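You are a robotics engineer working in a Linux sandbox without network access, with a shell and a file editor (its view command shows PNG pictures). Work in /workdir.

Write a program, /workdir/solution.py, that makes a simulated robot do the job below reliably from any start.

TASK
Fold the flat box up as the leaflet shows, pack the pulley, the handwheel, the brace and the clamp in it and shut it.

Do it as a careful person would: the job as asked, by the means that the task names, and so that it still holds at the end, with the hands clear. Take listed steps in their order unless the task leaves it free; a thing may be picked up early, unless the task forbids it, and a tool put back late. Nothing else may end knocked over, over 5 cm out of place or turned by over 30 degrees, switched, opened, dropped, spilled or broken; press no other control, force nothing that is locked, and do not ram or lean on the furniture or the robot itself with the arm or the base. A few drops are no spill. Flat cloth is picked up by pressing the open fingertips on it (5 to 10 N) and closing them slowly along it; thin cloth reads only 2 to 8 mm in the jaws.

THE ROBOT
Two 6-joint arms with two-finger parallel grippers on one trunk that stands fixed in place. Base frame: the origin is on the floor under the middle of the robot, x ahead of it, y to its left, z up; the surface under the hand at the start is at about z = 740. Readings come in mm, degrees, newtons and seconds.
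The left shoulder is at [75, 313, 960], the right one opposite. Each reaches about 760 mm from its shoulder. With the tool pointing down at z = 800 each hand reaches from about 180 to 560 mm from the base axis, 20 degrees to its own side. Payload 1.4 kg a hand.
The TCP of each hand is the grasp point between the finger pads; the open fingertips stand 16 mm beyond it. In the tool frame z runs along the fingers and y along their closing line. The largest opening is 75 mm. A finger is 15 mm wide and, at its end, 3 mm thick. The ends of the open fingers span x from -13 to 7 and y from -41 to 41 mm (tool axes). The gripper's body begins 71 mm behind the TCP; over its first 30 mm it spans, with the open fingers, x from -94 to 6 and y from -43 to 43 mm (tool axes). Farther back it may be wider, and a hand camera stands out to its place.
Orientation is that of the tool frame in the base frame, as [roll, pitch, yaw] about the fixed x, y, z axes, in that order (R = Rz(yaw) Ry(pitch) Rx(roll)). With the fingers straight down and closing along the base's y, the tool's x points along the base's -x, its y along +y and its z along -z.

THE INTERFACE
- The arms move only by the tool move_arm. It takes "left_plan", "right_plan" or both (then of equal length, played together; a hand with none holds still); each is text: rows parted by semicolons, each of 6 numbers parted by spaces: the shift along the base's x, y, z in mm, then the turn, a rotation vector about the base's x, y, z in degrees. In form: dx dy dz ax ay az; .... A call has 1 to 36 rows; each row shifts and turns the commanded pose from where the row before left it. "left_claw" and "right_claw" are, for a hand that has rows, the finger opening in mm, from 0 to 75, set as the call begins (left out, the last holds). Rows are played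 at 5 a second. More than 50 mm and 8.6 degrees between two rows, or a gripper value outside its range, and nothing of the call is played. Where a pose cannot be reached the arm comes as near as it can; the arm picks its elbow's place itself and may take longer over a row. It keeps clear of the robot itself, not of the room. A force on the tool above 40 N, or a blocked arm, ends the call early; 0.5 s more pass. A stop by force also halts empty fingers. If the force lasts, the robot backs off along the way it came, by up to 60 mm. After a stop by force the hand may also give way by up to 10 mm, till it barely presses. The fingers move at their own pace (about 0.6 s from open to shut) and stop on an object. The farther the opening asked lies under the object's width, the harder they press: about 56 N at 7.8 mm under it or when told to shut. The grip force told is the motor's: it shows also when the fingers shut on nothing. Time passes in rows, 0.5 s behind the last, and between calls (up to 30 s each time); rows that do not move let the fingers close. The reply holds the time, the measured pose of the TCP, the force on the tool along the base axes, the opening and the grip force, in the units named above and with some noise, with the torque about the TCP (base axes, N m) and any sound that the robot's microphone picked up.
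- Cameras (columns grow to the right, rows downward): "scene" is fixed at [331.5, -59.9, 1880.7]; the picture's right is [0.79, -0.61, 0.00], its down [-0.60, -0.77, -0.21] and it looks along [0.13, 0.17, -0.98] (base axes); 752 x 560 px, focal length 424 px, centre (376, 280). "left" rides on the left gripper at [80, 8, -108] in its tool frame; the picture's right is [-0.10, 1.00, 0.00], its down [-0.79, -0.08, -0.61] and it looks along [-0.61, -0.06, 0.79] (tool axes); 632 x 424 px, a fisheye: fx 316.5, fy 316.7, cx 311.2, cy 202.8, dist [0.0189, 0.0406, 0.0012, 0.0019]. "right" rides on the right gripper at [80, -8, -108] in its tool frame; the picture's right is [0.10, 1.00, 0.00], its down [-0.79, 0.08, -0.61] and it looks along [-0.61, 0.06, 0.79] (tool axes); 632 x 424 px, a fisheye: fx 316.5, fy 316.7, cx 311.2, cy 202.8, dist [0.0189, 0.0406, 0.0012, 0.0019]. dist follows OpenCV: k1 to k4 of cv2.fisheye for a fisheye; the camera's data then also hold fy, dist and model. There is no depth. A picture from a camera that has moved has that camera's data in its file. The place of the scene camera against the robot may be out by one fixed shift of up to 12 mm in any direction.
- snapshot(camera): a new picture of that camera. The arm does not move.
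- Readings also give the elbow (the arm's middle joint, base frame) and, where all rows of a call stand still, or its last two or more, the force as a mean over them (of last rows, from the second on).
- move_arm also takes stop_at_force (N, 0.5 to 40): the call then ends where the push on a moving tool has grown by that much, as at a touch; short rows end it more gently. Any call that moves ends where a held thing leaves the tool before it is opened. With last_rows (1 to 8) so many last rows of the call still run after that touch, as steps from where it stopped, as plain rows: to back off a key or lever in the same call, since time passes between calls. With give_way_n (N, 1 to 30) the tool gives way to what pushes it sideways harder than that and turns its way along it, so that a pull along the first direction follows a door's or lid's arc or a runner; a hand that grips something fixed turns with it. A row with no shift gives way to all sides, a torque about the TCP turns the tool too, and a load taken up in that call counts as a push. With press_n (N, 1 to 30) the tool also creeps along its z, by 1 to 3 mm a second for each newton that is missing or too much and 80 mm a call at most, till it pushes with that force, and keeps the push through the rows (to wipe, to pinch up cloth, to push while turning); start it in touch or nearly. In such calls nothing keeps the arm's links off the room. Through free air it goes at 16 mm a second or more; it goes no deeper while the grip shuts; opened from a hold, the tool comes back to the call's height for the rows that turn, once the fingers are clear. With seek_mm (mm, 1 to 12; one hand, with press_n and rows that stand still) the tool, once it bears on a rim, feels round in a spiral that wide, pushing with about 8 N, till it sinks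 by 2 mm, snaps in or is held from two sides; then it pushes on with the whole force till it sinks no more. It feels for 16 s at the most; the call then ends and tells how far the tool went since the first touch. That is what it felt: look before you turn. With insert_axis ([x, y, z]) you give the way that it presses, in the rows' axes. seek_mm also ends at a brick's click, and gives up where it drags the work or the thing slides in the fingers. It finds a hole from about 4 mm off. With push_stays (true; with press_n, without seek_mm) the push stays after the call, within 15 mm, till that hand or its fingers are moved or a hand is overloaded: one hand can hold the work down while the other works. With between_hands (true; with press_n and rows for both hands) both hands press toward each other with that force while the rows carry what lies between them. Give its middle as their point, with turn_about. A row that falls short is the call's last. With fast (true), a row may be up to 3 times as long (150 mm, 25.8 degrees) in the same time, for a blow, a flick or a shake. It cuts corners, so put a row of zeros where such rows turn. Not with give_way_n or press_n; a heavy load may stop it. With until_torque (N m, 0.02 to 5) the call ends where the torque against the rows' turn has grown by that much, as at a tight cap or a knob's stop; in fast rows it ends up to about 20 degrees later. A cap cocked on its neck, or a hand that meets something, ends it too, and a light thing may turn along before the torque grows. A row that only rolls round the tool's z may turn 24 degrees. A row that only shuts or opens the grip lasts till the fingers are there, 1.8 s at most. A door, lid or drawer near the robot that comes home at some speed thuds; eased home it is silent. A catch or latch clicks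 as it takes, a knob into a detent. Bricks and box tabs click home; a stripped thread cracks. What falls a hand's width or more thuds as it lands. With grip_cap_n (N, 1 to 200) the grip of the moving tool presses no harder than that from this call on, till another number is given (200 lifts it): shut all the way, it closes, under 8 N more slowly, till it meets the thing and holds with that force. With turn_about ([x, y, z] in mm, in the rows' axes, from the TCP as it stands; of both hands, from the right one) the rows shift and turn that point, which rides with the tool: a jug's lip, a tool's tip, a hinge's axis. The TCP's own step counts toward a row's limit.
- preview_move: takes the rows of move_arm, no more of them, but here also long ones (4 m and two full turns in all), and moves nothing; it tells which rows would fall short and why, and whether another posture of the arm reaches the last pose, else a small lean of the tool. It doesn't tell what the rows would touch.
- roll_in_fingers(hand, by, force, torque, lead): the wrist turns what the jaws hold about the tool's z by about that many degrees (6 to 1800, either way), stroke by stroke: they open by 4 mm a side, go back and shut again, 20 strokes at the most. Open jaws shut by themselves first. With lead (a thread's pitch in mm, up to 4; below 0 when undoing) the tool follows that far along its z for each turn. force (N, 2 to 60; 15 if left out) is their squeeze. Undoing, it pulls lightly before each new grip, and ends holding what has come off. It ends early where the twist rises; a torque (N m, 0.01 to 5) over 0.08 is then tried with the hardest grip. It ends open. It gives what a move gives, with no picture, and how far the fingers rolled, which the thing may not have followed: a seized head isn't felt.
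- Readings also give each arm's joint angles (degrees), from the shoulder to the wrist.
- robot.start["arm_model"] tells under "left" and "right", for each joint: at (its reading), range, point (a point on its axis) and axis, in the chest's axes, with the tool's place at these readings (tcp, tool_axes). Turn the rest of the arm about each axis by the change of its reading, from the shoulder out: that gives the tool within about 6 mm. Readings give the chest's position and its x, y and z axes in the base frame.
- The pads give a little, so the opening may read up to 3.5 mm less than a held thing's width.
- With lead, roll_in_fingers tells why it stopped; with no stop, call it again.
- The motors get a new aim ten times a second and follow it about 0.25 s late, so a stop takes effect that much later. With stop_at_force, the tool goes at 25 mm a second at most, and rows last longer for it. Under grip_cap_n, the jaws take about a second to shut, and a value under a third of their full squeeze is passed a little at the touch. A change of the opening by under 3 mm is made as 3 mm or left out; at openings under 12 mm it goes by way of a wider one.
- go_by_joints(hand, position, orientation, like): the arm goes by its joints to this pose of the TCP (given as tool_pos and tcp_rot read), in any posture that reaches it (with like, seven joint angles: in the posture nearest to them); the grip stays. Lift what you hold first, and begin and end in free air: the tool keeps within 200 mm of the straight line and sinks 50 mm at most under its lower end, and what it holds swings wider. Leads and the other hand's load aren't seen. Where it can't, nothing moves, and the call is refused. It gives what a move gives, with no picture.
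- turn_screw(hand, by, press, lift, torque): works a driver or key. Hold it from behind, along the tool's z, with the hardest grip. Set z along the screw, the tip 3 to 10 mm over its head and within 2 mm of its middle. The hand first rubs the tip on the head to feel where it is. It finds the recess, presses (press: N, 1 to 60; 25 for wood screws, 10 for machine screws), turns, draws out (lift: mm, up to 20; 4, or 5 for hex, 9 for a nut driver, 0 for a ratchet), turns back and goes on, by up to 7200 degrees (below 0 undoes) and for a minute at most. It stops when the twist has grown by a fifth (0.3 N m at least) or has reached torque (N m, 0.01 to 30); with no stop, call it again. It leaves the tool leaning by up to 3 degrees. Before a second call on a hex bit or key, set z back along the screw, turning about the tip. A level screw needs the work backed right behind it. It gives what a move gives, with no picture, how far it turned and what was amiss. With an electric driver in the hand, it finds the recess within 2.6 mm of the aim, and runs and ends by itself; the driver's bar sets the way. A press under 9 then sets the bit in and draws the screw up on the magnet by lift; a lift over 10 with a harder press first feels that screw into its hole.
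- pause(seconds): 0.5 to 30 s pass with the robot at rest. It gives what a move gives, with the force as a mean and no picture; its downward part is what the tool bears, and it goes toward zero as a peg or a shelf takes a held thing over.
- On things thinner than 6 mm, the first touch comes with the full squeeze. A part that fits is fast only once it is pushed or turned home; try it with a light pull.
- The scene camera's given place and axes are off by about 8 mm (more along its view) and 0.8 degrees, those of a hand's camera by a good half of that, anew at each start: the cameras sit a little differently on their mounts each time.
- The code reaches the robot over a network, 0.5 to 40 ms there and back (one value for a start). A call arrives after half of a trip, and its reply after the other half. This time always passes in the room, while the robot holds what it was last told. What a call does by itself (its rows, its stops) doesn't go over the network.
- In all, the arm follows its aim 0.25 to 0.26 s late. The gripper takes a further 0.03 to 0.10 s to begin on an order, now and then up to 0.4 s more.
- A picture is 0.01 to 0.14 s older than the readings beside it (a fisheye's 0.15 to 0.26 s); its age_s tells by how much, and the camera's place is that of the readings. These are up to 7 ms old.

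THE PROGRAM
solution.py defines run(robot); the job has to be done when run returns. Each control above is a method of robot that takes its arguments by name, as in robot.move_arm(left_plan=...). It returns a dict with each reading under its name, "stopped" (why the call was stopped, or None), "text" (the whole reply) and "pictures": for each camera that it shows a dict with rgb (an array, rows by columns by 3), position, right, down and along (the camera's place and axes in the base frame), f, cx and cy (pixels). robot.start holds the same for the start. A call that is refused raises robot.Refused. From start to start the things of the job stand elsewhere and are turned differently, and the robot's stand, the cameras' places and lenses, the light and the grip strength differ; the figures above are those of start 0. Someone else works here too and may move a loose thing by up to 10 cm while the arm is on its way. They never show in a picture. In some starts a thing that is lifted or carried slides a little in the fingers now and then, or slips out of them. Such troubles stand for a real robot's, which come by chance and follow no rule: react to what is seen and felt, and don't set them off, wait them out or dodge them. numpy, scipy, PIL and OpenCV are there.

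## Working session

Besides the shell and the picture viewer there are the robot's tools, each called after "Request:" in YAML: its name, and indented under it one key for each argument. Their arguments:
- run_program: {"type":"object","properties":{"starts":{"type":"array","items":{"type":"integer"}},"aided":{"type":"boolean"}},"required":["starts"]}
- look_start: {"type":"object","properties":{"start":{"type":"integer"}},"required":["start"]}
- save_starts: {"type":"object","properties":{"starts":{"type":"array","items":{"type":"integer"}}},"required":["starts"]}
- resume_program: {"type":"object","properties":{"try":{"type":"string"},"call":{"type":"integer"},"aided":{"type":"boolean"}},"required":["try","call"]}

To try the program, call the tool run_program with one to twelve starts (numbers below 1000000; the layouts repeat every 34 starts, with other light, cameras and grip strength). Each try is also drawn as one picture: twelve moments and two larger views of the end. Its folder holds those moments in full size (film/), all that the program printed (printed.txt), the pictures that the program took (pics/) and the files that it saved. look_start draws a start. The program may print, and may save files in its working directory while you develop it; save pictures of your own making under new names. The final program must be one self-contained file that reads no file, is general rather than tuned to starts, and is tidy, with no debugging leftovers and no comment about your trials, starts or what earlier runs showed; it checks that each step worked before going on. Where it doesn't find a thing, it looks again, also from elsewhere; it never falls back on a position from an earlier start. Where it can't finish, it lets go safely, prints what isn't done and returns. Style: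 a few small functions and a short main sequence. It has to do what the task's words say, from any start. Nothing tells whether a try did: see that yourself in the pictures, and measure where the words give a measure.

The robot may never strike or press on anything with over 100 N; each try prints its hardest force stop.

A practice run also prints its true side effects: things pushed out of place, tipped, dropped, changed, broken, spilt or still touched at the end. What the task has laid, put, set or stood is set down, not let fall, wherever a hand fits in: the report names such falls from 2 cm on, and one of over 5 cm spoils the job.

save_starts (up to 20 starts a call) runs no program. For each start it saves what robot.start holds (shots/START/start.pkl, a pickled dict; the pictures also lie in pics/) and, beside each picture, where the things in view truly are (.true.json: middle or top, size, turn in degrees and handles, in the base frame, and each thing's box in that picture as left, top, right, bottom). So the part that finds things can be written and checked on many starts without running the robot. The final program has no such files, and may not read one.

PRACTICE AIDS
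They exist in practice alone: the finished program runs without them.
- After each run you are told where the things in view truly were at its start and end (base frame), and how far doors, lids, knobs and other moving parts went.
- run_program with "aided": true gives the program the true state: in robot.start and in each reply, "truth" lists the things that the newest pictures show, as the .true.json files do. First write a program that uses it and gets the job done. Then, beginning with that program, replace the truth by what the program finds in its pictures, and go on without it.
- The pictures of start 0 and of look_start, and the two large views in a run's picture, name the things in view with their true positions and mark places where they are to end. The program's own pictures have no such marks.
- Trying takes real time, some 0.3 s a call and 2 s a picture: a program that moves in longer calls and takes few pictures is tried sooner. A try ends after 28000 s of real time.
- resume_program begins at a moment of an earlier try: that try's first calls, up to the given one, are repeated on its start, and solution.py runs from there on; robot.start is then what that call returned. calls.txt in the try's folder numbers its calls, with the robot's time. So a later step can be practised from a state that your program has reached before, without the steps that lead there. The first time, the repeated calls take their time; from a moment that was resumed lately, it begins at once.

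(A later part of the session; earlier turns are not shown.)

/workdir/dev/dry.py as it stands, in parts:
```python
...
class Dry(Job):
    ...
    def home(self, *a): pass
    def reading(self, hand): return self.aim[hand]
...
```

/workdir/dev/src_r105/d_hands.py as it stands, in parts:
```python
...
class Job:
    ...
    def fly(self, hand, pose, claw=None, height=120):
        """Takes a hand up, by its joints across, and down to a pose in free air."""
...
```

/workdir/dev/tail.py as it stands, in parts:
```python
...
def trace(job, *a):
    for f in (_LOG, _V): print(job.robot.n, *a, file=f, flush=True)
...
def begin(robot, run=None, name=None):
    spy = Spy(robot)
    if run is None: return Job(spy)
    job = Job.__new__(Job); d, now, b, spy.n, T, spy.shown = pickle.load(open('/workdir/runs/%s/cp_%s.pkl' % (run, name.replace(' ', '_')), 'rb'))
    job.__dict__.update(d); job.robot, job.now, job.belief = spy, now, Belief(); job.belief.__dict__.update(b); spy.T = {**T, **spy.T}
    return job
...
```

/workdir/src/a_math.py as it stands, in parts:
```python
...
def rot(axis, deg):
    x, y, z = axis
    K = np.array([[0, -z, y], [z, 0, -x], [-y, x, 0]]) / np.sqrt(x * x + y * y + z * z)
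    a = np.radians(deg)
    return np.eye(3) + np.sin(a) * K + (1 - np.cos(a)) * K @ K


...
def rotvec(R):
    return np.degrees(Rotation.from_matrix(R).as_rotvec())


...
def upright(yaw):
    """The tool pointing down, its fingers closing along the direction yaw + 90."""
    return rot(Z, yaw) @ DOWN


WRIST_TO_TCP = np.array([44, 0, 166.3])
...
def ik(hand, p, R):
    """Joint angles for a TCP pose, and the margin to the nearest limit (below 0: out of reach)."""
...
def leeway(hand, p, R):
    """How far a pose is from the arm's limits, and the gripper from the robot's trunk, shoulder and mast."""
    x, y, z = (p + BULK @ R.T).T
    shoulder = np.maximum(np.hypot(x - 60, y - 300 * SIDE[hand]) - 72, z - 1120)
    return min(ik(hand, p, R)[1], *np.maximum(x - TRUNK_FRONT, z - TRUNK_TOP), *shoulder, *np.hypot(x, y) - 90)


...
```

```bash
cd /workdir; cat src/j_pack.py src/k_main.py; cat dev/tail.py dev/all.py dev/dry.py dev/stops.py dev/mk.sh
```

```text
# ---------------------------------------------------------------- packing

# a part seen from above, as a test on points x + iy around its middle
SHAPES = {
    'pulley': lambda z: abs(z) < 21,
    'handwheel': lambda z: abs(z) < 19.5 + 2.5 * np.cos(6 * np.angle(z)),
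    'brace': lambda z: (np.maximum(abs(z.real), abs(z.imag)) < 20) & (z.real + z.imag < 7),
    'clamp': lambda z: (abs(z) < 13) | (abs(z.real) < 23) & (abs(z.imag) < 3.5),
    'on edge': lambda z: (abs(z.real) < 21) & (abs(z.imag) < 10),
}
# where a part may be taken: the point between the fingers, their closing direction, its tolerance, the width
GRIPS = {
    'pulley': [((0, 0, 0), angle, 7, 42) for angle in range(0, 180, 15)],
    'handwheel': [((0, 0, 0), angle, 12, 40) for angle in (30, 90, 150)],
    'brace': [((0, -15, 0), 0, 10, 40), ((-15, 0, 0), 90, 10, 40)],
    'clamp': [((0, 0, 0), 90, 30, 26), ((0, 0, 0), 0, 4, 46)],
    'on edge': [((0, 0, 0), 90, 20, 18)],
}
BEDS = {'pulley': (-42, 29), 'handwheel': (42, 29), 'brace': (44, -25), 'clamp': (-42, -25)}


class Sighting(NamedTuple):
    score: float
    shape: str
    middle: tuple
    turn: float


def sighting(job, part):
    """What the left hand's camera shows of a part near where it was last seen."""
    pic, near, grid = job.picture('left'), job.parts[part], np.arange(-80, 81.0)
    z, colour = grid[:, None] + 1j * grid, coloured_like(pic, part)
    layers = [np.dstack([near[0] + z.real, near[1] + z.imag, np.full(z.shape, TABLE + h)]) for h in (5, 21)]
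    seen = np.minimum(*(pic.read(colour, job.belief.project(pic, layer)) for layer in layers))

    def match(name, turn):
        shape = SHAPES[name](z[50:-50, 50:-50] * np.exp(-1j * np.radians(turn))).astype(np.float32)
        _, score, _, (j, i) = cv2.minMaxLoc(cv2.matchTemplate(seen, 2 * shape - 1, cv2.TM_CCORR))
        return Sighting(score / shape.sum() - 0.15 * (name != part), name, (near[0] + i - 50, near[1] + j - 50), turn)
    best = max(match(name, turn) for name in (part, 'on edge') for turn in range(0, 360, 3))
    trace(job, part, np.round(best.score, 2), best.shape, np.round(best.middle), best.turn, job.robot.T.get(part, {}).get('centre'))  # dev
    if best.score < 0.3:
        return None
    job.parts[part] = best.middle
    return best


def look_near(job, part):
    spot = job.spot(job.parts[part])[:2]
    job.hover('left', job.view('left', spot, job.heading('left', spot) + np.array([0, -30, 30])), 75)
    return sighting(job, part)


def find_part(job, part):
    """Looks at a part where it was last seen, and if it is not there, wherever its colour shows."""
    last = job.parts[part]
    elsewhere = (spot for pic in lookouts(job, 'left')
                 for spot in sorted(spots_of(job.belief, pic, part), key=lambda spot: np.linalg.norm(spot - last))[:1])
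    for job.parts[part] in chain([last], elsewhere):
        seen = look_near(job, part)
        if seen:
            return seen
    job.parts[part] = last
    raise Failed(f'the {part} is not to be seen')


def plan_grip(job, part, seen):
    """The touches that take a part and set it level on its bed in the box, and its width between the fingers."""
    here, turn = job.spot(seen.middle), seen.turn - job.box.yaw
    others = np.array([job.spot(place) for name, place in job.parts.items() if name != part])

    def touches(point, angle, width, tilt, heading):
        lies, laid, R = rot(Z, turn), rot(Z, heading - angle), upright(angle) @ rot(Y, -tilt)
        return [Touch(here + lies @ point + (8 + tilt / 12) * Z, lies @ R),
                Touch([*BEDS[part], 9 + tilt / 12] + laid @ point / 2, laid @ R)]
    options = []
    for (point, along, tolerance, width), off, flip in product(GRIPS[seen.shape], (0, 0.5, -0.5, 1, -1), (90, -90)):
        angle = along + off * tolerance + flip
        twist = abs(wrap(turn + angle - job.heading('left', here[:2])))
        fingers = [here + rot(Z, turn) @ (point + rot(Z, angle) @ Y * k * (width / 2 + 12)) for k in (1, -1)]
        crowded = sum(np.maximum(34 - np.linalg.norm(others - finger, axis=1), 0).sum() for finger in fingers)
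        cost = 15 * abs(off) + twist / 5 + 100 / tolerance + 10 * crowded
        options += [(cost + 1.5 * tilt + heading / 2, (point, angle, width, tilt, heading))
                    for tilt, heading in product((0, 10, 20, 30, 40), (90, 110)) if twist < 115]
    best = job.choose('left', [option for _, option in sorted(options)],
                      lambda *option: [touch.by(z * Z) for touch in touches(*option) for z in (0, 62)], 9)
    return *touches(*best), best[2]


def packed(job, part):
    x, y, _ = job.spot(job.parts[part])
    return abs(x) < 80 and -62 < y < 68


def take_part(job, part, seen):
    """Grips a part that may be moved meanwhile; gives the touches at which it is taken and to be laid."""
    for _ in range(4):
        before = seen.middle
        job.hover('left', plan_grip(job, part, seen)[0].by(55 * Z), 75, 75)
        seen = sighting(job, part)
        need(seen, f'the {part} has gone')
        if np.hypot(*np.subtract(seen.middle, before)) < 8:
            break
    take, lay, width = plan_grip(job, part, seen)
    job.move('left', [take.by(55 * Z), take.by(20 * Z), take], width + 22, step=12, hold=1)
    job.move('left', [take], 0, hold=3)
    if abs(job.width('left') - width) > 8:
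        job.move('left', [take, take, take.by(55 * Z)], 75)
        raise Failed(f'the {part} is not in the fingers')
    return take, lay


def set_down(job, touch):
    job.move('left', [touch.by(60 * Z), touch.by(15 * Z), touch], hold=1)
    trace(job, 'laid', job.width('left'), job.push('left'))  # dev
    job.move('left', [touch], job.width('left') + 12, hold=3)
    job.move('left', [touch.by(60 * Z)], step=15)


def pack(job, part):
    """Takes a part from wherever it lies and sets it down in the box, unless it is seen to lie there."""
    for _ in range(3):
        seen = find_part(job, part)
        if packed(job, part):
            return
        take, lay = take_part(job, part, seen)
        job.move('left', [take.by(55 * Z)], step=12)
        try:
            job.hover('left', lay.by(60 * Z), height=80)
        except Failed:
            job.hover('left', take.by(60 * Z), height=80)
            set_down(job, take)
            raise
        need(job.width('left') > 10, f'the {part} has slipped out of the fingers')
        with suppress(Failed):
            job.look('left')
        job.parts[part] = job.box(*BEDS[part], 0)[:2]
        set_down(job, lay)
    raise Failed(f'the {part} does not get into the box')


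def check_packing(job):
    for part in PARTS:
        pack(job, part)


# ---------------------------------------------------------------- the job

FIRST = Place(345, -200, 180, 60)
INSIDE = Place(410, -200, 180, 172)
EARS = Place(365, -220, 180, 92, tuple((x, -235) for x in (-40, 0, 40, 90)))
LEFT = Place(360, -80, 180, 92, ((-40, 440), (40, 440)))
TURNED = Place(458, -80, 131, 110, give=(0.15, 1, 0.12))
STEPS = [(None, survey), (None, pull_clear), (FIRST, calibrate_left),
         (FIRST, fold_side, 'far side'), (INSIDE, fold_side, 'near side'),
         *((EARS, fold_ear, f'{end} {half} ear') for half in ('front', 'back') for end in ('far', 'near')),
         (EARS, raise_front), (LEFT, roll_front), (LEFT, raise_lid),
         (TURNED, fold_wing, 'far wing'), (TURNED, fold_wing, 'near wing'), (LEFT, fold_flap), (LEFT, press_rim),
         *((LEFT, pack, part) for part in PARTS), (LEFT, check_packing), (LEFT, shut)]


def bring(job, place):
    """Brings the box to a place unless it is there."""
    if place not in job.places:
        job.places[place] = free_pose(job, place)
    for _ in range(6):
        miss = job.places[place] - job.belief.x[PLACE]
        if abs(miss[0]) < 14 and abs(miss[1]) < 30 and abs(wrap(miss[2])) < 8:
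            return
        if job.box.fold['near side'] > 65:
            carry(job, 'left' if job.box.fold['inner'] > 80 else 'right', job.places[place])
        else:
            slide(job, job.places[place])
    raise Failed('the box does not get to its place')


def withdraw(job):
    """Lets go of what the hands hold or press, and takes them clear of the box."""
    for hand in ('right', 'left'):
        p, R = job.reading(hand)
        if p[2] < TABLE + 150:
            grip = {hand + '_claw': min(job.width(hand) + 20, 75), 'grip_cap_n': 200}
            job.play({hand: [(p, R)] * 3 + [(p - 45 * R[:, 2] + 25 * Z, R)]}, 12, 8, 0, **grip)
    for hand in SIDE:
        with suppress(Failed):
            job.home(hand, 240)
    for hand in SIDE:
        job.home(hand, 240)


def attempt(job, place, step, *what):
    """Does a step; after a mishap it clears the hands, finds the box anew and tries again."""
    trouble = None
    for _ in range(5):
        try:
            if trouble:
                withdraw(job)
                find_box(job)
            if place:
                bring(job, place)
            return step(job, *what)
        except (Failed, job.robot.Refused) as mishap:
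            trouble = mishap
            print(f'{title(step, *what)}: {trouble}')
            trace(job, 'MISHAP', title(step, *what), trouble, job.robot.changes(), job.robot.place())  # dev
    raise Failed(trouble)


def title(step, *what):
    return ' '.join([step.__name__.replace('_', ' '), *what])


def run(robot):
    job, todo = Job(robot), list(STEPS)
    try:
        while todo:
            attempt(job, *todo[0])
            todo.pop(0)
    except Failed:
        print('Not done:', ', '.join(title(*step[1:]) for step in todo))
    try:
        withdraw(job)
    except (Failed, robot.Refused) as trouble:
        print('The hands are not clear:', trouble)


# ================= development harness
import pickle, time
np.set_printoptions(precision=1, suppress=True, linewidth=200)
_LOG = open('log.txt', 'w'); _V = open('moves.txt', 'w')
TRUE = {'front': 'front wall', 'rim': 'wall top', 'inner': 'inner wall', 'back': 'back wall', 'lid': 'lid', 'flap': 'lid flap', 'near side': 'right side', 'far side': 'left side',
        'near wing': 'right lid wing', 'far wing': 'left lid wing', 'near front ear': 'right front ear', 'far front ear': 'left front ear', 'near back ear': 'right back ear', 'far back ear': 'left back ear'}
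class Spy:
    def __init__(s, robot): s.r = robot; s.start = robot.start; s.n = 0; s.T = {}; s.shown = {}; s.log = []; s.take(robot.start); s.Refused = robot.Refused
    def take(s, rep):
        new = {t['name']: t for t in rep.get('truth', [])}; s.T.update(new); s.t = rep.get('time_s', getattr(s, 't', 0))
        if 'flat box' in new: s.new = new
    def __getattr__(s, name):
        if name.startswith('_') or name == 'new': raise AttributeError(name)
        def call(**k):
            rep = getattr(s.r, name)(**k); s.n += 1; s.take(rep); return rep
        return call
    def folds(s): return {k: s.T['flat box ' + v]['now'] for k, v in TRUE.items() if 'flat box ' + v in s.T}
    def place(s):
        if not hasattr(s, 'new'): return np.zeros(3)
        b = s.new['flat box']; c = complex(*b['centre'][:2]); M = {'right side': 96.5, 'left side': -96.5, 'front wall': -84j, 'back wall': 84j}
        P = np.array([(v, complex(*s.new['flat box ' + n]['pivot'][:2])) for n, v in M.items() if 'flat box ' + n in s.new] + [(0, c)])
        if len(P) < 4: return np.array([c.real, c.imag, b['yaw']])
        m = P.mean(0); e = np.sum((P[:, 1] - m[1]) * np.conj(P[:, 0] - m[0])); e /= abs(e); c = m[1] - e * m[0]
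        return np.array([c.real, c.imag, np.degrees(np.angle(e))])
    def changes(s):
        ch = {k: round(v) for k, v in s.folds().items() if abs(v - s.shown.get(k, 0)) > 1.5}; s.shown.update(ch); return ch or ''
def trace(job, *a):
    for f in (_LOG, _V): print(job.robot.n, *a, file=f, flush=True)
def trace_move(job, ways):
    import sys
    f = sys._getframe(2)
    while f.f_code.co_name in ('move', 'fly', 'hover', 'home', 'play', 'approach'): f = f.f_back
    extra = [l.strip()[:110] for l in job.now['text'].split('\n') if 'reach' in l or 'heard' in l]; ch = job.robot.changes()
    for h in ways:
        q, qa = ik(h, *job.reading(h))[0], ik(h, *job.aim[h])[0]
        job.robot.log.append((job.robot.n, f.f_code.co_name, h, q, qa, job.now[h + '_contact_force'], job.tip(h)))
        print(job.robot.n, f.f_code.co_name, h[0], job.tip(h).round().astype(int), 'F', job.push(h).round().astype(int), 'w', job.width(h), 'g', round(job.grip(h)), (job.now['stopped'] or '')[:70], extra or '', ch, file=_V, flush=True)
    if job.now['stopped'] or any('reach' in e for e in extra): print(job.robot.n, f.f_code.co_name, 'STOP', (job.now['stopped'] or '')[:70], extra or '', file=_LOG, flush=True)
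def trace_look(job, what):
    e = job.belief.x[:3] - job.robot.place(); e[2] = wrap(e[2]); F = job.robot.folds()
    print(job.robot.n, 'look', what, job.belief.x[:3], 'err', e, {k: (round(v), round(F[k])) for k, v in job.box.fold.items() if k in F and abs(v - F[k]) > 3} or '', file=_V, flush=True)
def checkpoint(job, name):
    spy = job.robot
    pickle.dump(({**{k: v for k, v in job.__dict__.items() if k not in ('robot', 'now', 'belief')}, 'places': {tuple(k): v for k, v in job.places.items()}}, {k: v for k, v in job.now.items() if k != 'pictures'}, {k: v for k, v in job.belief.__dict__.items() if k != 'made'}, spy.n, spy.T, spy.shown), open('cp_%s.pkl' % name.replace(' ', '_'), 'wb'))
    pickle.dump(spy.log, open('log.pkl', 'wb'))
    trace(job, '== %s t=%.0f' % (name, spy.t), spy.place(), {k: round(v) for k, v in spy.folds().items() if abs(v) > 3})
def begin(robot, run=None, name=None):
    spy = Spy(robot)
    if run is None: return Job(spy)
    job = Job.__new__(Job); d, now, b, spy.n, T, spy.shown = pickle.load(open('/workdir/runs/%s/cp_%s.pkl' % (run, name.replace(' ', '_')), 'rb'))
    job.__dict__.update(d); job.robot, job.now, job.belief = spy, now, Belief(); job.belief.__dict__.update(b); spy.T = {**T, **spy.T}
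    return job
def brief(v): return v if isinstance(v, str) else [brief(u) for u in v] if np.iterable(v) else round(float(v), 2) if 0 < abs(v) < 1 else round(float(v))
def trace_choice(job, hand, best):
    import sys
    name = sys._getframe(2).f_code.co_name
    if name not in ('view', 'drag') or best[0] < 5: print(job.robot.n, 'choose', name, hand[0], brief(best[1]), round(best[0]), file=_V, flush=True)
def guarded(job, *steps):
    try:
        for name, step in steps: step(); checkpoint(job, name)
    except Failed as e: trace(job, 'FAILED', e); checkpoint(job, 'failed')
def go(job, after=None, until=None):
    names = [title(*s[1:]) for s in STEPS]; todo = STEPS[names.index(after) + 1 if after else 0:names.index(until) + 1 if until else None]
    job.__dict__.setdefault('places', {})
    try:
        for s in todo: attempt(job, *s); checkpoint(job, title(*s[1:]))
        trace(job, 'ALL DONE')
    except Failed as e: trace(job, 'FAILED', e); checkpoint(job, 'failed')
    except Exception:
        import traceback; trace(job, 'CRASH', traceback.format_exc())
    try: withdraw(job)
    except Failed as e: trace(job, 'HANDS NOT CLEAR', e)
def run(robot):
    go(begin(robot))
"""dry run: least leeway per step; python3 dev/dry.py 'layouts' 'step regex' [offsets]"""
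exec(open('/workdir/dev/off.py').read())
import copy
trace = trace_look = trace_move = lambda *a: 0
chosen = []
def trace_choice(job, hand, best):
    name = sys._getframe(2).f_code.co_name
    if name != 'view': chosen.append((name, brief(best[1])))
need = lambda *a: 0
LAY = pickle.load(open('/workdir/dev/layouts.pkl', 'rb'))
class Dry(Job):
    def note(self, hand, pose):
        f = sys._getframe(2)
        while f.f_code.co_name in ('move', 'fly', 'hover', 'home', 'approach', '<listcomp>'): f = f.f_back
        m = leeway(hand, *pose); k = (f.f_code.co_name, hand[0])
        if m < self.notes.get(k, (99,))[0]:
            q, mi = ik(hand, *pose); why = 'body' if mi > m + 1e-6 else 'far' if min((q - LOW).min(), (HIGH - q).min()) > mi + 1e-6 else 'q%d' % (np.minimum(q - LOW, HIGH - q).argmin() + 1)
            self.notes[k] = m, why, f.f_lineno
        self.aim[hand] = pose
    def move(self, hand, touches, claw=None, cap=200, step=10, turn=8, hold=0, other=None):
        for t in touches: self.note(hand, self.command(hand, t))
        for t in other or []: self.note(OTHER[hand], self.command(OTHER[hand], t))
        if claw is not None: self.now[hand + '_gripper_width'] = max(claw, 3)
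        return True
    def fly(self, hand, pose, claw=None, height=120): self.note(hand, pose)
    def home(self, *a): pass
    def reading(self, hand): return self.aim[hand]
    def look(self, *a): pass
    def wait(self, s): pass
    def feel(self, *a): return 0
    def grip(self, hand): return 5
    def push(self, hand): return np.array([0, 0, -21.])
def dry(state, layout):
    job = offline('105_start37', state)[0]; job.__class__ = Dry; job.belief.x[17:] = 0; job.notes = {}
    job.edge, job.parts, job.room = LAY[layout]; job.places = {}
    job.robot.changes = lambda: ''; chosen.clear()
    return job
NAMES = [title(*s[1:]) for s in STEPS]
def fold_side_once(job, name):
    global measure_fold
    measure_fold0 = measure_fold
    def measure_fold(job, name, *a): job.belief.expect({name: 82}, 1); measure_fold0(job, name, *a)
    fold_side(job, name); measure_fold = measure_fold0
def lay_only(job, part):
    for turn in (0, 40, 80): 
        take, lay, w = plan_grip(job, part, Sighting(1, part, job.parts[part], turn)); job.move('left', [take, take.by(55 * Z)]); set_down(job, lay)
def shut_once(job): look_at_lid(job); tuck_in(job); press_lid(job)
lookouts0 = lookouts
def show(job, limit): return ' '.join('%s/%s %d%s' % (*k, v[0], v[1]) for k, v in job.notes.items() if v[0] < limit)
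def place_of(place, layout):
    i = [s[0] for s in STEPS].index(place); return free_pose(dry(NAMES[i - 1], layout), place)
def step_at(i, layout, pose, folds={}):
    place, step, *what = STEPS[i]
    job = dry(NAMES[i - 1], layout); job.belief.x[PLACE] = pose; job.belief.expect(folds, 1)
    {'fold_side': fold_side_once, 'pack': lay_only, 'shut': shut_once}.get(step.__name__, step)(job, *what)
    return job
if __name__ == '__main__' and len(sys.argv) > 2:
    offs = eval(sys.argv[3]) if len(sys.argv) > 3 else [(0, 0, 0)]
    for layout in eval(sys.argv[1]):
        P = {p: place_of(p, layout) for p in {s[0] for s in STEPS} if p}
        print('layout', layout)
        for i, (place, step, *what) in enumerate(STEPS):
            if i < 3 or step is check_packing or not re.search(sys.argv[2], NAMES[i]): continue
            for off in offs:
                job = step_at(i, layout, P[place] + off)
                if show(job, 2): print('   ', NAMES[i], (P[place] + off).round().astype(int), show(job, 2))
                if STEPS[i - 1][0] != place and i > 4:
                    job = dry(NAMES[i - 1], layout); job.belief.x[PLACE] = P[STEPS[i - 1][0]] + off
                    carry(job, 'left' if job.box.fold['inner'] > 80 else 'right', P[place])
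                    if show(job, 2) or chosen[0][1][0] < 1: print('    carry before', NAMES[i], (P[STEPS[i - 1][0]] + off).round().astype(int), P[place].round().astype(int), show(job, 2), chosen[0])
exec(open('/workdir/dev/off.py').read())
for d in sorted(sum((glob.glob(f'runs/{p}_start*') for p in sys.argv[1:]),[])):
    try: log=pickle.load(open(d+'/log.pkl','rb'))
    except: continue
    ns={int(l.split()[0]):l for l in open(d+'/log.txt') if "robot's body" in l}
    seen=set()
    for n,fn,h,q,qa,F,tip in log:
        if n in ns and ('right hand' in ns[n])==(h=='right') and fn not in seen:
            seen.add(fn)
            p,R=fk(h,q); B=p+BULK@R.T; w=p-R@WRIST_TO_TCP; base=np.array([60,300*SIDE[h]])
            dist=np.linalg.norm(B[:,:2]-base,axis=1); k=dist.argmin(); tr=np.maximum(B[:,0]-TRUNK_FRONT,B[:,2]-TRUNK_TOP)
            print(d[5:],n,fn,h[0],'q',q.round().astype(int),'tcp',p.round().astype(int),'wrist',w.round().astype(int),'r',round(np.linalg.norm(w[:2]-base)),'base',round(dist[k]),k,B[k].round().astype(int),'trunk',round(tr.min()),tr.argmin())
cd /workdir; cat src/*.py dev/tail.py "$@" > solution.py; python3 -m py_compile solution.py
```

```bash
cd /workdir; cat runs/109_start46/log.txt | cut -c1-260 | tail -30; grep -n "choose\|STOP\|would meet" runs/109_start46/moves.txt | tail -20 | cut -c1-260; cat dev/off.py dev/sum.py; cat dev/f8.py
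```

```text
67 push 138 6.1 felt 134 g 0.7  [ 355.4 -209.  -177.6]
68 push 138 6.6 felt 134 g 1.4  [ 355.4 -209.  -177.6]
74 far side 81 truly 80.9
74 == fold side far side t=187 [ 356.  -212.  -177.5] {'far side': 81}
74 slide [ 353.6 -209.6  182.7] [ 356.9 -279.5] [ 410 -200  180] [ 356.  -212.  -177.5]
78 
81 slide [ 403.5 -200.   182.9] [ 407. -270.] [ 410 -200  180] [ 404.8 -203.  -177.1]
89 level 2.7
107 push 40 8 felt 48 g 3.1  [ 406.8 -205.  -176.5]
108 push 76 7.1 felt 70 g 4.1  [ 407.4 -205.2 -176.2]
109 push 98 7.8 felt 76 g 4.5  [ 407.6 -205.2 -176.2]
110 push 104 9.8 felt 133 g 1.6  [ 407.8 -205.4 -176.2]
111 push 138 6.6 felt 142 g 1.0  [ 407.8 -205.4 -176.2]
117 near side 86 truly 85.5
117 == fold side near side t=302 [ 408.  -206.  -176.5] {'near side': 86, 'far side': 80, 'near front ear': -9, 'near back ear': -9}
134 far front ear top  [ 369.2 -227.   180. ]
139 == fold ear far front ear t=377 [ 369.6 -229.2  179.7] {'near side': 86, 'far side': 81, 'near front ear': -9, 'far front ear': 85, 'near back ear': -9}
148 bend STOP  ['right hand out of reach, approached as far as the arm can: row 8 (row 8: the arm would meet the other arm; sho']
148 near front ear top  [ 370.6 -231.8  179.7]
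151 MISHAP fold ear near front ear the near front ear has not followed the fingers  [ 370.2 -231.8  179.8]
156 search scene 1.1
164 MISHAP fold ear near front ear the near front ear has not followed the fingers  [ 365.2 -236.  -179.4]
169 search scene 1.08
177 MISHAP fold ear near front ear the near front ear has not followed the fingers  [ 368.8 -239.   179.4]
182 search scene 1.06
190 MISHAP fold ear near front ear the near front ear has not followed the fingers  [ 371.2 -240.2  178.6]
195 search scene 1.08
203 MISHAP fold ear near front ear the near front ear has not followed the fingers  [ 374.  -242.   177.8]
203 FAILED the near front ear has not followed the fingers
203 == failed t=577 [ 374.  -242.   177.8] {'near side': 85, 'far side': 81, 'near front ear': 67, 'far front ear': 85, 'near back ear': -9}
28:22 choose spin l ['left', 20] 26
29:22 choose spin r ['right', 10] 46
52:38 choose fold_side r [12, 20, 18, 1] 16
53:38 choose pin l [0, 0] 65
107:81 choose fold_side r [12, 20, -18, 1] 21
109:82 choose pin l [0, 0] 56
152:117 choose carry r [1, [[96, 50], [1, 0], 1, -30]] 21
161:125 choose fold_ear r [0, 0, 80, 90] 7
163:126 choose pin l [0, 0] 51
178:139 choose fold_ear r [0, 0, 80, -90] 37
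180:140 choose pin l [0, 0] 53
188:148 bend r [  78 -118   32] F [-2 -1  0] w 2.2 g 52  ['right hand out of reach, approached as far as the arm can: row 8 (row 8: the arm would meet the other arm; sho'] {'near front ear': 29}
199:156 choose fold_ear r [0, 0, 80, -90] 36
200:156 choose pin l [0, 0] 54
216:169 choose fold_ear r [0, 0, 80, -90] 37
217:169 choose pin l [0, 0] 54
233:182 choose fold_ear r [0, 0, 80, -90] 37
234:182 choose pin l [0, 0] 53
250:195 choose fold_ear r [0, 0, 80, -90] 37
251:195 choose pin l [0, 0] 53
"""offline helpers: exec'd after the sources"""
import glob, json, pickle, os, sys
os.chdir('/tmp')
for f in sorted(glob.glob('/workdir/src/*.py')): exec(open(f).read())
exec(open('/workdir/dev/tail.py').read())
os.chdir('/workdir')
_LOG = _V = sys.stdout
def shot(path):
    d = json.load(open(path[:-4] + '.json')); d['rgb'] = cv2.imread(path)[..., ::-1].copy(); return d
class Fake:
    Refused = Exception; start = {}
    def snapshot(s, camera): return {'pictures': {camera: shot(s.path)}}
def offline(run, name):
    fake = Fake(); return begin(fake, run, name), fake
def overlay(job, pic, name='view/o.jpg'):
    im = np.ascontiguousarray(pic.data['rgb'][..., ::-1]); im = cv2.resize(im, None, fx=2, fy=2)
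    for u, v in job.belief.project(pic, job.box.rims()[0]): cv2.circle(im, (int(2 * u + 1), int(2 * v + 1)), 1, (0, 0, 255), -1)
    cv2.imwrite(name, im); return im
import sys, glob, re, ast
# summary of runs: python3 dev/sum.py 094 [more]
for pat in sys.argv[1:]:
  for d in sorted(glob.glob('/workdir/runs/%s*' % pat)):
    try: L = open(d + '/log.txt').read().split('\n')
    except Exception: print(d, 'no log'); continue
    last = [l for l in L if '==' in l][-1:] or ['']
    t = re.search(r't=(\d+)', last[0]); F = re.search(r'\{.*\}', last[0])
    F = ' '.join('%s=%d' % (''.join(w[0] for w in k.split()) if ' ' in k else k, v) for k, v in ast.literal_eval(F[0]).items()) if F else ''
    print(d.split('/')[-1], 'DONE' if any('ALL DONE' in l for l in L) else 'NOT DONE', t and t[1], F)
    for i, l in enumerate(L):
        if re.search('MISHAP|FAILED|STOP', l): print('    ', l[:170])
        if 'CRASH' in l: print('\n'.join(L[i:][-5:]))
def run(robot):
    job = begin(robot)
    job.home('left')
    for y, z in ((-130, 800), (-130, 840), (-130, 870), (-130, 900), (-130, 930), (-40, 840), (-40, 900)):
        job.fly('right', (np.array([300, y, z * 1.0]), upright(90)), 0)
        r = robot.preview_move(right_plan='; '.join(['-7 0 0 0 0 0'] * 36))
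        trace(job, y, z, job.reading('right')[0], r['text'][:330].replace('\n', ' '))
    for y, x in ((-100, 100), (-100, 130), (-40, 60)):
        job.fly('right', (np.array([300, y, 1020.0]), upright(90)), 0)
        job.fly('right', (np.array([x, y, 1020.0]), upright(90)), 0)
        r = robot.preview_move(right_plan='; '.join(['0 0 -5 0 0 0'] * 36))
        trace(job, 'down', x, y, job.reading('right')[0], r['text'][:330].replace('\n', ' '))
```

```bash
cd /workdir; cat runs/109_start86/log.txt | cut -c1-260 | tail -32; python3 dev/stops.py 109 | cut -c1-200
```

```text
280 roll_front STOP stopped in row 3 (left hand): the held thing left the tool; the comman 
292 rim [  0.5  -0.7 -19.2] 2  [ 362.2 -193.8 -178.6]
298 == roll front t=823 [ 362. -193. -179.] {'front': 89, 'rim': 90, 'inner': 89, 'near side': 90, 'far side': 89, 'near front ear': 90, 'far front ear': 90, 'near back ear': 91, 'far back ear': 91}
307 under  [ 363. -194. -179.]
309 sweep  [ 365. -192. -179.]
316 == raise lid t=876 [ 362. -193. -179.] {'front': 89, 'rim': 90, 'inner': 89, 'back': 43, 'lid': 11, 'flap': -11, 'near side': 90, 'far side': 89, 'near front ear': 90, 'far front ear': 90, 'near back ear': 91, 'far back ear': 91}
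343 far wing top  [ 441. -214.  114.]
348 == fold wing far wing t=956 [ 440. -214.  114.] {'front': 89, 'rim': 87, 'inner': 92, 'back': 43, 'lid': 10, 'flap': -11, 'near side': 89, 'far side': 89, 'far wing': 92, 'near front ear': 90, 'far front ear': 90, 'near back ear': 91, 'far back ear': 91}
356 bend_on_lid STOP  ["right hand out of reach, approached as far as the arm can: row 35 (row 35: the arm would meet the robot's body"]
357 bend STOP  ["right hand out of reach, approached as far as the arm can: row 4 (row 4: the arm would meet the robot's body; "]
358 bend STOP  ["right hand out of reach, approached as far as the arm can: row 1 (row 1: the arm would meet the robot's body; "]
359 bend STOP  ["right hand out of reach, approached as far as the arm can: row 7 (row 7: the arm would meet the robot's body; "]
359 MISHAP fold wing near wing the near wing has not followed the fingers  [ 446. -212.  113.]
363 search scene 1.1
364 hold_wall STOP  ['left hand out of reach, approached as far as the arm can: row 29 (row 29: the arm is stretched; short by 25.0 ']
365 hold_wall STOP  ['left hand out of reach, approached as far as the arm can: row 5 (row 5: the arm is stretched; short by 25.0 mm']
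365 MISHAP fold wing near wing the left hand does not get through  [ 445.  -211.3  113.3]
368 search scene 1.1
369 hold_wall STOP  ['left hand out of reach, approached as far as the arm can: row 29 (row 29: the arm is stretched; short by 23.0 ']
370 hold_wall STOP  ['left hand out of reach, approached as far as the arm can: row 5 (row 5: the arm is stretched; short by 24.0 mm']
370 MISHAP fold wing near wing the left hand does not get through  [ 445.  -211.3  113.3]
373 search scene 1.1
374 hold_wall STOP  ['left hand out of reach, approached as far as the arm can: row 29 (row 29: the arm is stretched; short by 23.0 ']
380 bend_on_lid STOP  ["right hand out of reach, approached as far as the arm can: row 24 (row 24: the arm would meet the robot's body"]
381 bend_on_lid STOP  ["right hand out of reach, approached as far as the arm can: row 2 (row 2: the arm would meet the robot's body; "]
381 MISHAP fold wing near wing the right hand does not get through  [ 446.6 -210.1  112.8]
385 search scene 1.15
386 hold_wall STOP  ['left hand out of reach, approached as far as the arm can: row 29 (row 29: the arm is stretched; short by 31.0 ']
387 hold_wall STOP  ['left hand out of reach, approached as far as the arm can: row 5 (row 5: the arm is stretched; short by 24.0 mm']
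387 MISHAP fold wing near wing the left hand does not get through  [ 446.6 -210.1  112.8]
387 FAILED the left hand does not get through
387 == failed t=1082 [ 446.6 -210.1  112.8] {'front': 89, 'rim': 85, 'inner': 94, 'back': 28, 'lid': 9, 'flap': -11, 'near side': 89, 'far side': 89, 'far wing': 92, 'near front ear': 90, 'far front ear': 90, 'near back ear': 91, 'far back ear': 91}
109_start60 322 bend r q [ 77 -26 162  15 119 -61] tcp [ 215 -134  877] wrist [  94 -149  998] r 155 base 133 10 [ 138 -192  928] trunk 26 5
109_start74 312 bend r q [ 81  -8 150  24 130 -50] tcp [ 223 -130  883] wrist [  92 -105  993] r 197 base 153 10 [ 134 -166  935] trunk 14 5
109_start76 34 drag r q [  9  -9 139  50  89  -7] tcp [ 219 -277  869] wrist [ 261 -268 1035] r 204 base 65 2 [ 125 -307  973] trunk 53 0
109_start76 350 bend r q [ 79 -29 159  35 124 -37] tcp [ 197 -185  881] wrist [  85 -163 1010] r 139 base 97 10 [ 109 -217  937] trunk 34 1
109_start77 315 bend r q [ 84 -32 159  36 126 -33] tcp [ 191 -183  886] wrist [  74 -168 1011] r 133 base 92 10 [ 101 -218  937] trunk 35 0
109_start86 356 bend_on_lid r q [ 99 -46 154  58 127 -16] tcp [ 154 -194  920] wrist [  44 -201 1052] r 100 base 62 10 [  68 -239  970] trunk 46 0
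109_start86 357 bend r q [ 89 -45 161  43 125 -30] tcp [ 175 -187  895] wrist [  62 -194 1025] r 106 base 73 10 [  89 -232  943] trunk 21 0
```

```bash
cd /workdir; cat dev/d1.py; cat dev/places.py; cat dev/e1.py | head -30; grep -n "would meet" runs/109_start{60,74,77}/moves.txt | cut -c1-250
```

```text
import sys; sys.argv=sys.argv[:1]
exec(open('/workdir/dev/dry.py').read())
job=dry('raise lid',18)
def wing(name):
    end = np.sign(PANELS[name][1][0])
    def swing(tilt, rise):
        def at(angle, back=0):
            folds = {name: angle, 'back': job.box.fold['back'] + rise * min(angle / 93, 1)}
            return astride(job, name, folds, [119.5 * end, 253 + back, 0], -R @ Y, -end * R @ X)
        R = rot(Z, -end * tilt)
        return at
    f=lambda *o: [swing(*o)(0, 52), swing(*o)(93,35), *map(swing(*o), np.linspace(0, 155, 6))]
    return max((round(job.margin('right',f(*o))),o) for o in product((30, 20, 45, 10, 0), (0, 20, 40)))
def hold(planes):
    return max((round(job.margin('left',[Plane(*pl)(x, z, 0) for x, z in ((10, 80), (10, 18), (0, 18))])),pl[2:]) for pl in planes)
SIDEH=[((96.5,-20),(1,0),flip,lean) for flip in (1,-1) for lean in (0,-15,15)]
print(job.box.fold['back'],job.box.fold['lid'])
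for y in (-140,-185,-222):
  for yaw in (110,114,118,122,126):
    out=[]
    for x in (420,430,440,450,460):
        job.belief.x[:3]=x,y,yaw
        n=wing('near wing')
        out.append('%d: h%d n%d'%(x,hold(HOLDS['left'])[0],n[0]))
    print(y,yaw,' | '.join(out))
import sys; sys.argv=sys.argv[:1]
exec(open('/workdir/dev/dry.py').read())
for s in range(34):
    print('%2d'%s,'edge',int(LAY[s][0]),'tray',np.mean(list(LAY[s][1].values()),0).round().astype(int),' | '.join('%s %d %d'%(k[0],*place_of(globals()[k],s)[:2]) for k in ('FIRST','INSIDE','EARS','LEFT','TURNED')))
def run(robot):
    d = Dev(robot)
    print(robot.start.keys())
    t=time.time()
    rep = d.path({'left': [([250, 480, 1000], tool(20))], 'right': [([250, -480, 1000], tool(-20))]})
    print(time.time()-t, rep.keys(), rep['text'], rep.get('pictures', {}).keys())
    t=time.time(); rep = d.snap('scene'); print(time.time()-t, rep.keys(), rep['text'])
    print(rep.get('truth'))
    # leaflet
    d.go('left', [560, 100, 960], tool(-10, 35)); d.snap('left')
    d.go('left', [700, 60, 930], tool(-10, 45)); d.snap('left')
    # look at the other hand
    d.go('left', [380, 250, 930], tool(-80, 45))
    d.go('right', [400, -80, 900], tool(0)); d.snap('left')
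    d.go('right', [400, -80, 900], tool(90)); d.snap('left')
    d.go('right', claw=0, hold=4); d.snap('left'); d.snap('right')
    d.go('right', [400, -80, 900], tool(0)); d.snap('left')
    d.go('left', [250, 480, 1000], tool(20))
    d.go('right', [480, -30, 900], tool(20,-10), claw=75); d.snap('right')
    d.go('right', [400, -260, 850], tool(0,-10)); d.snap('right')
    d.go('right', [320, -200, 790], tool(0), claw=0)
    rep = d.by('right', [0,0,-50], step=4, stop_at_force=5); print(rep['text'])
    d.by('right', [0,0,0], hold=3)
    d.by('right', [0,0,-3], hold=3)
    d.by('right', [0,0,-3], hold=3)
    d.by('right', [0,0,-3], hold=3)
    d.snap('right')
    d.by('right', [0,0,40], hold=3)
    print(robot.preview_move(right_plan='400 0 0 0 0 0'))
    d.save()
runs/109_start60/moves.txt:409:322 bend r [121 207 130] F [-1  1  0] w 59.8 g 0  ["right hand out of reach, approached as far as the arm can: row 4 (row 4: the arm would meet the robot's body; "] 
runs/109_start60/moves.txt:410:323 bend r [121 207 130] F [-1  0  0] w 2.0 g 56  ["right hand out of reach, approached as far as the arm can: row 1 (row 1: the arm would meet the robot's body; "] 
runs/109_start74/moves.txt:398:312 bend r [119 199 132] F [ 0 -1 -2] w 59.6 g 0  ["right hand out of reach, approached as far as the arm can: row 4 (row 4: the arm would meet the robot's body; "] 
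runs/109_start74/moves.txt:399:313 bend r [119 199 132] F [ 0  0 -1] w 2.0 g 52  ["right hand out of reach, approached as far as the arm can: row 1 (row 1: the arm would meet the robot's body; "] 
runs/109_start77/moves.txt:400:315 bend r [119 205 137] F [ 0 -1 -1] w 60.0 g 0  ["right hand out of reach, approached as far as the arm can: row 4 (row 4: the arm would meet the robot's body; "] 
runs/109_start77/moves.txt:401:316 bend r [119 205 136] F [-1  1  0] w 1.8 g 58  ["right hand out of reach, approached as far as the arm can: row 1 (row 1: the arm would meet the robot's body; "] 
```

View /workdir/start0/pics/000_scene.png

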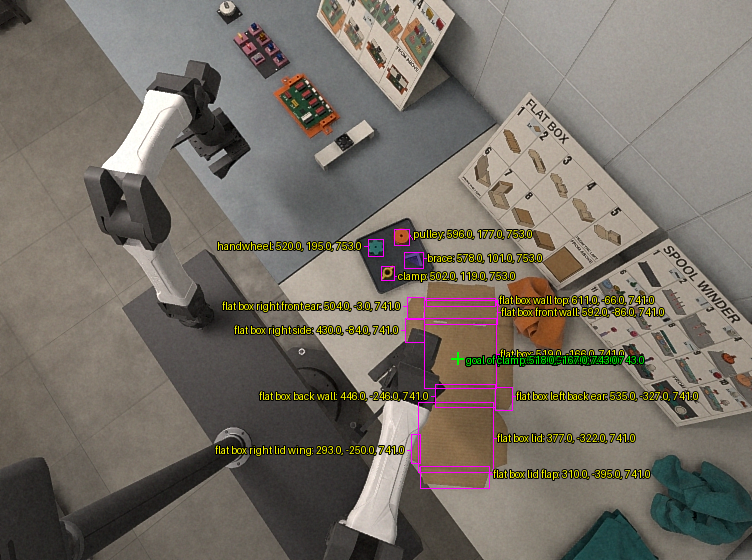

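```bash
cd /workdir; cat > dev/p1.py <<'EOF'
def rows_of(p0, R0, poses):
    out = []
    for p, R in poses:
        out.append(' '.join('%.3f' % v for v in np.r_[p - p0, rotvec(R @ R0.T)])); p0, R0 = p, R
    return '; '.join(out)
def run(robot):
    job = begin(robot)
    rng = np.random.default_rng(int(abs(robot.start['right_tool_pos'][0] * 1000 + robot.start['left_tool_pos'][1] * 77)))
    job.home('left')
    job.fly('right', (np.array([330, -200, 980.0]), upright(30)), 60)
    p0, R0 = job.reading('right'); data = []
    t0 = time.time()
    while len(data) < 260:
        w = np.array([rng.uniform(120, 300), rng.uniform(-480, -20), rng.uniform(900, 1080)])
        R = rot(rot(Z, rng.uniform(0, 360)) @ X, rng.uniform(0, 70)) @ upright(rng.uniform(0, 360))
        p = w + R @ WRIST_TO_TCP
        if leeway('right', p, R) < 25 or p[2] < 790: continue
        d = np.array([-1, 0, 0]) + rng.normal(size=3) * [0.2, 0.5, 0.4]; d *= 5 / np.linalg.norm(d)
        poses = [(p + k * d, R) for k in range(35)]
        if min(ik('right', *q)[1] for q in poses[:18]) < 0: continue
        mid = (np.array([330, (p[1] - 200) / 2, 990.0]), R)
        try: r = robot.preview_move(right_plan=rows_of(p0, R0, [mid] + poses))
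        except robot.Refused as e: trace(job, e); continue
        data.append((p, R, d, r['text']))
    pickle.dump(data, open('body.pkl', 'wb'))
    for d in data[:4]: trace(job, d[3])
EOF
sh dev/mk.sh dev/p1.py
```

```text
(no output)
```

Request:
run_program:
  starts: [0,1,2]

```text
start 0: the program ran to its end; ended at 8 s after 262 calls; force stops 0; side effects: none; picture: runs/110_start0/film.png
truly, at the start (base frame, mm): flat box middle [519.0, -166.0, 741.0], turned 138.0 degrees; pulley middle [596.0, 177.0, 753.0], turned 166.0 degrees; flat box inside top [518.0, -167.0, 743.0], turned 138.0 degrees; handwheel middle [520.0, 195.0, 753.0], turned 176.0 degrees; brace middle [578.0, 101.0, 753.0], turned 158.0 degrees; clamp middle [502.0, 119.0, 753.0], turned -169.0 degrees; flat box right back ear middle [357.0, -164.0, 741.0], turned to 0.0 degrees (shut 90.0, open 0.0); flat box right side middle [430.0, -84.0, 741.0], turned to 0.0 degrees (shut 90.0, open 0.0); flat box right lid wing middle [293.0, -250.0, 741.0], turned to 0.0 degrees (shut 90.0, open 0.0); flat box back wall middle [446.0, -246.0, 741.0], turned to -0.0 degrees (shut 90.0, open 0.0); flat box lid middle [377.0, -322.0, 741.0], turned to 0.0 degrees (shut 90.0, open 0.0); flat box right front ear middle [504.0, -3.0, 741.0], turned to -0.0 degrees (shut 90.0, open 0.0); flat box lid flap middle [310.0, -395.0, 741.0], turned to 0.0 degrees (shut 90.0, open 0.0); flat box front wall middle [592.0, -86.0, 741.0], turned to -0.0 degrees (shut 90.0, open 0.0); flat box left back ear middle [535.0, -327.0, 741.0], turned to 0.0 degrees (shut 90.0, open 0.0); flat box wall top middle [611.0, -66.0, 741.0], turned to 0.0 degrees (shut 90.0, open 0.0)
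truly, at the end (base frame, mm): flat box middle [519.0, -166.0, 741.0], turned 138.0 degrees; pulley middle [596.0, 177.0, 753.0], turned 166.0 degrees; flat box inside top [518.0, -167.0, 743.0], turned 138.0 degrees; handwheel middle [520.0, 195.0, 753.0], turned 176.0 degrees; brace middle [578.0, 101.0, 753.0], turned 158.0 degrees; clamp middle [502.0, 119.0, 753.0], turned -169.0 degrees; flat box right back ear middle [357.0, -164.0, 741.0], turned to 0.0 degrees (shut 90.0, open 0.0); flat box right lid wing middle [293.0, -250.0, 741.0], turned to 0.0 degrees (shut 90.0, open 0.0); flat box back wall middle [446.0, -246.0, 741.0], turned to -0.0 degrees (shut 90.0, open 0.0); flat box lid middle [377.0, -322.0, 741.0], turned to 0.0 degrees (shut 90.0, open 0.0); flat box right side middle [430.0, -84.0, 741.0], turned to 0.0 degrees (shut 90.0, open 0.0); flat box lid flap middle [310.0, -395.0, 741.0], turned to 0.0 degrees (shut 90.0, open 0.0); flat box left lid wing middle [456.0, -399.0, 741.0], turned to 0.0 degrees (shut 90.0, open 0.0); flat box left back ear middle [535.0, -327.0, 741.0], turned to 0.0 degrees (shut 90.0, open 0.0); flat box right front ear middle [504.0, -3.0, 741.0], turned to -0.0 degrees (shut 90.0, open 0.0); flat box left side middle [608.0, -247.0, 741.0], turned to 0.0 degrees (shut 90.0, open 0.0)
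truly, parts that move: flat box right back ear turns from 90 (shut) to 0 (open) degrees: 0 at the start, 0 to 0 on the way, 0 at the end; flat box right side turns from 90 (shut) to 0 (open) degrees: 0 at the start, 0 to 0 on the way, 0 at the end; flat box right lid wing turns from 90 (shut) to 0 (open) degrees: 0 at the start, 0 to 0 on the way, 0 at the end; flat box back wall turns from 90 (shut) to 0 (open) degrees: -0 at the start, -0 to -0 on the way, -0 at the end; flat box lid turns from 90 (shut) to 0 (open) degrees: 0 at the start, 0 to 0 on the way, 0 at the end; flat box right front ear turns from 90 (shut) to 0 (open) degrees: -0 at the start, -0 to -0 on the way, -0 at the end; flat box lid flap turns from 90 (shut) to 0 (open) degrees: 0 at the start, 0 to 0 on the way, 0 at the end; flat box front wall turns from 90 (shut) to 0 (open) degrees: -0 at the start, -0 to -0 on the way, -0 at the end

start 1: the program ran to its end; ended at 17 s after 262 calls; force stops 0; side effects: none; picture: runs/110_start1/film.png
truly, at the start (base frame, mm): flat box middle [436.0, -255.0, 741.0], turned -149.0 degrees; pulley middle [416.0, 106.0, 753.0], turned -110.0 degrees; flat box inside top [437.0, -256.0, 743.0], turned -149.0 degrees; handwheel middle [389.0, 33.0, 753.0], turned -100.0 degrees; brace middle [489.0, 79.0, 753.0], turned -118.0 degrees; clamp middle [462.0, 6.0, 753.0], turned -85.0 degrees; flat box front wall middle [381.0, -162.0, 741.0], turned to -0.0 degrees (shut 90.0, open 0.0); flat box wall top middle [367.0, -138.0, 741.0], turned to -0.0 degrees (shut 90.0, open 0.0); flat box inner wall middle [353.0, -115.0, 741.0], turned to 0.0 degrees (shut 90.0, open 0.0); flat box right front ear middle [276.0, -222.0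, 741.0], turned to -0.0 degrees (shut 90.0, open 0.0); order tray middle [439.0, 56.0, 745.0], turned -110.0 degrees; flat box left front ear middle [483.0, -99.0, 741.0], turned to -0.0 degrees (shut 90.0, open 0.0); flat box right side middle [333.0, -317.0, 741.0], turned to 0.0 degrees (shut 90.0, open 0.0); flat box left side middle [540.0, -193.0, 741.0], turned to 0.0 degrees (shut 90.0, open 0.0); flat box back wall middle [492.0, -348.0, 741.0], turned to -0.0 degrees (shut 90.0, open 0.0); flat box right back ear middle [388.0, -409.0, 741.0], turned to 0.0 degrees (shut 90.0, open 0.0)
truly, at the end (base frame, mm): flat box middle [436.0, -255.0, 741.0], turned -149.0 degrees; pulley middle [416.0, 106.0, 753.0], turned -110.0 degrees; flat box inside top [437.0, -256.0, 743.0], turned -149.0 degrees; handwheel middle [389.0, 33.0, 753.0], turned -100.0 degrees; brace middle [489.0, 79.0, 753.0], turned -118.0 degrees; clamp middle [462.0, 6.0, 753.0], turned -85.0 degrees; flat box right front ear middle [276.0, -222.0, 741.0], turned to -0.0 degrees (shut 90.0, open 0.0); flat box front wall middle [381.0, -162.0, 741.0], turned to -0.0 degrees (shut 90.0, open 0.0); flat box wall top middle [367.0, -138.0, 741.0], turned to -0.0 degrees (shut 90.0, open 0.0); flat box inner wall middle [353.0, -115.0, 741.0], turned to 0.0 degrees (shut 90.0, open 0.0); flat box right side middle [333.0, -317.0, 741.0], turned to 0.0 degrees (shut 90.0, open 0.0); flat box left front ear middle [483.0, -99.0, 741.0], turned to -0.0 degrees (shut 90.0, open 0.0); flat box left side middle [540.0, -193.0, 741.0], turned to 0.0 degrees (shut 90.0, open 0.0); flat box right back ear middle [388.0, -409.0, 741.0], turned to 0.0 degrees (shut 90.0, open 0.0); flat box back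 wall middle [492.0, -348.0, 741.0], turned to -0.0 degrees (shut 90.0, open 0.0); flat box left back ear middle [595.0, -286.0, 741.0], turned to 0.0 degrees (shut 90.0, open 0.0)
truly, parts that move: flat box front wall turns from 90 (shut) to 0 (open) degrees: -0 at the start, -0 to -0 on the way, -0 at the end; flat box wall top turns from 90 (shut) to 0 (open) degrees: -0 at the start, -0 to -0 on the way, -0 at the end; flat box inner wall turns from 90 (shut) to 0 (open) degrees: 0 at the start, 0 to 0 on the way, 0 at the end; flat box right front ear turns from 90 (shut) to 0 (open) degrees: -0 at the start, -0 to -0 on the way, -0 at the end; flat box left front ear turns from 90 (shut) to 0 (open) degrees: -0 at the start, -0 to -0 on the way, -0 at the end; flat box right side turns from 90 (shut) to 0 (open) degrees: 0 at the start, 0 to 0 on the way, 0 at the end; flat box left side turns from 90 (shut) to 0 (open) degrees: 0 at the start, 0 to 0 on the way, 0 at the end; flat box back wall turns from 90 (shut) to 0 (open) degrees: -0 at the start, -0 to -0 on the way, -0 at the end

start 2: the program ran to its end; ended at 16 s after 262 calls; force stops 0; side effects: none; picture: runs/110_start2/film.png
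truly, at the start (base frame, mm): flat box middle [381.0, -256.0, 741.0], turned -140.0 degrees; pulley middle [374.0, 225.0, 753.0], turned 180.0 degrees; flat box inside top [382.0, -257.0, 743.0], turned -140.0 degrees; handwheel middle [296.0, 225.0, 753.0], turned -170.0 degrees; brace middle [374.0, 147.0, 753.0], turned 172.0 degrees; clamp middle [296.0, 147.0, 753.0], turned -155.0 degrees; flat box wall top middle [293.0, -152.0, 741.0], turned to -0.0 degrees (shut 90.0, open 0.0); flat box inner wall middle [276.0, -131.0, 741.0], turned to -0.0 degrees (shut 90.0, open 0.0); flat box front wall middle [311.0, -173.0, 741.0], turned to -0.0 degrees (shut 90.0, open 0.0); order tray middle [335.0, 186.0, 745.0], turned 180.0 degrees; flat box left front ear middle [402.0, -94.0, 741.0], turned to -0.0 degrees (shut 90.0, open 0.0); flat box right front ear middle [218.0, -249.0, 741.0], turned to -0.0 degrees (shut 90.0, open 0.0); flat box left side middle [473.0, -178.0, 741.0], turned to 0.0 degrees (shut 90.0, open 0.0); flat box right side middle [288.0, -333.0, 741.0], turned to 0.0 degrees (shut 90.0, open 0.0); flat box back wall middle [450.0, -339.0, 741.0], turned to -0.0 degrees (shut 90.0, open 0.0); flat box left back ear middle [542.0, -261.0, 741.0], turned to 0.0 degrees (shut 90.0, open 0.0)
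truly, at the end (base frame, mm): flat box middle [381.0, -256.0, 741.0], turned -140.0 degrees; pulley middle [374.0, 225.0, 753.0], turned 180.0 degrees; flat box inside top [382.0, -257.0, 743.0], turned -140.0 degrees; handwheel middle [296.0, 225.0, 753.0], turned -170.0 degrees; brace middle [374.0, 147.0, 753.0], turned 172.0 degrees; clamp middle [296.0, 147.0, 753.0], turned -155.0 degrees; flat box front wall middle [311.0, -173.0, 741.0], turned to -0.0 degrees (shut 90.0, open 0.0); flat box wall top middle [293.0, -152.0, 741.0], turned to -0.0 degrees (shut 90.0, open 0.0); flat box inner wall middle [276.0, -131.0, 741.0], turned to -0.0 degrees (shut 90.0, open 0.0); flat box right front ear middle [218.0, -249.0, 741.0], turned to -0.0 degrees (shut 90.0, open 0.0); flat box left front ear middle [402.0, -94.0, 741.0], turned to -0.0 degrees (shut 90.0, open 0.0); flat box right side middle [288.0, -333.0, 741.0], turned to 0.0 degrees (shut 90.0, open 0.0); flat box left side middle [473.0, -178.0, 741.0], turned to 0.0 degrees (shut 90.0, open 0.0); flat box back wall middle [450.0, -339.0, 741.0], turned to -0.0 degrees (shut 90.0, open 0.0); flat box right back ear middle [358.0, -416.0, 741.0], turned to 0.0 degrees (shut 90.0, open 0.0); flat box left back ear middle [542.0, -261.0, 741.0], turned to 0.0 degrees (shut 90.0, open 0.0)
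truly, parts that move: flat box wall top turns from 90 (shut) to 0 (open) degrees: -0 at the start, -0 to -0 on the way, -0 at the end; flat box inner wall turns from 90 (shut) to 0 (open) degrees: -0 at the start, -0 to -0 on the way, -0 at the end; flat box front wall turns from 90 (shut) to 0 (open) degrees: -0 at the start, -0 to -0 on the way, -0 at the end; flat box left front ear turns from 90 (shut) to 0 (open) degrees: -0 at the start, -0 to -0 on the way, -0 at the end; flat box right front ear turns from 90 (shut) to 0 (open) degrees: -0 at the start, -0 to -0 on the way, -0 at the end; flat box left side turns from 90 (shut) to 0 (open) degrees: 0 at the start, 0 to 0 on the way, 0 at the end; flat box right side turns from 90 (shut) to 0 (open) degrees: 0 at the start, 0 to 0 on the way, 0 at the end; flat box back wall turns from 90 (shut) to 0 (open) degrees: -0 at the start, -0 to -0 on the way, -0 at the end
```

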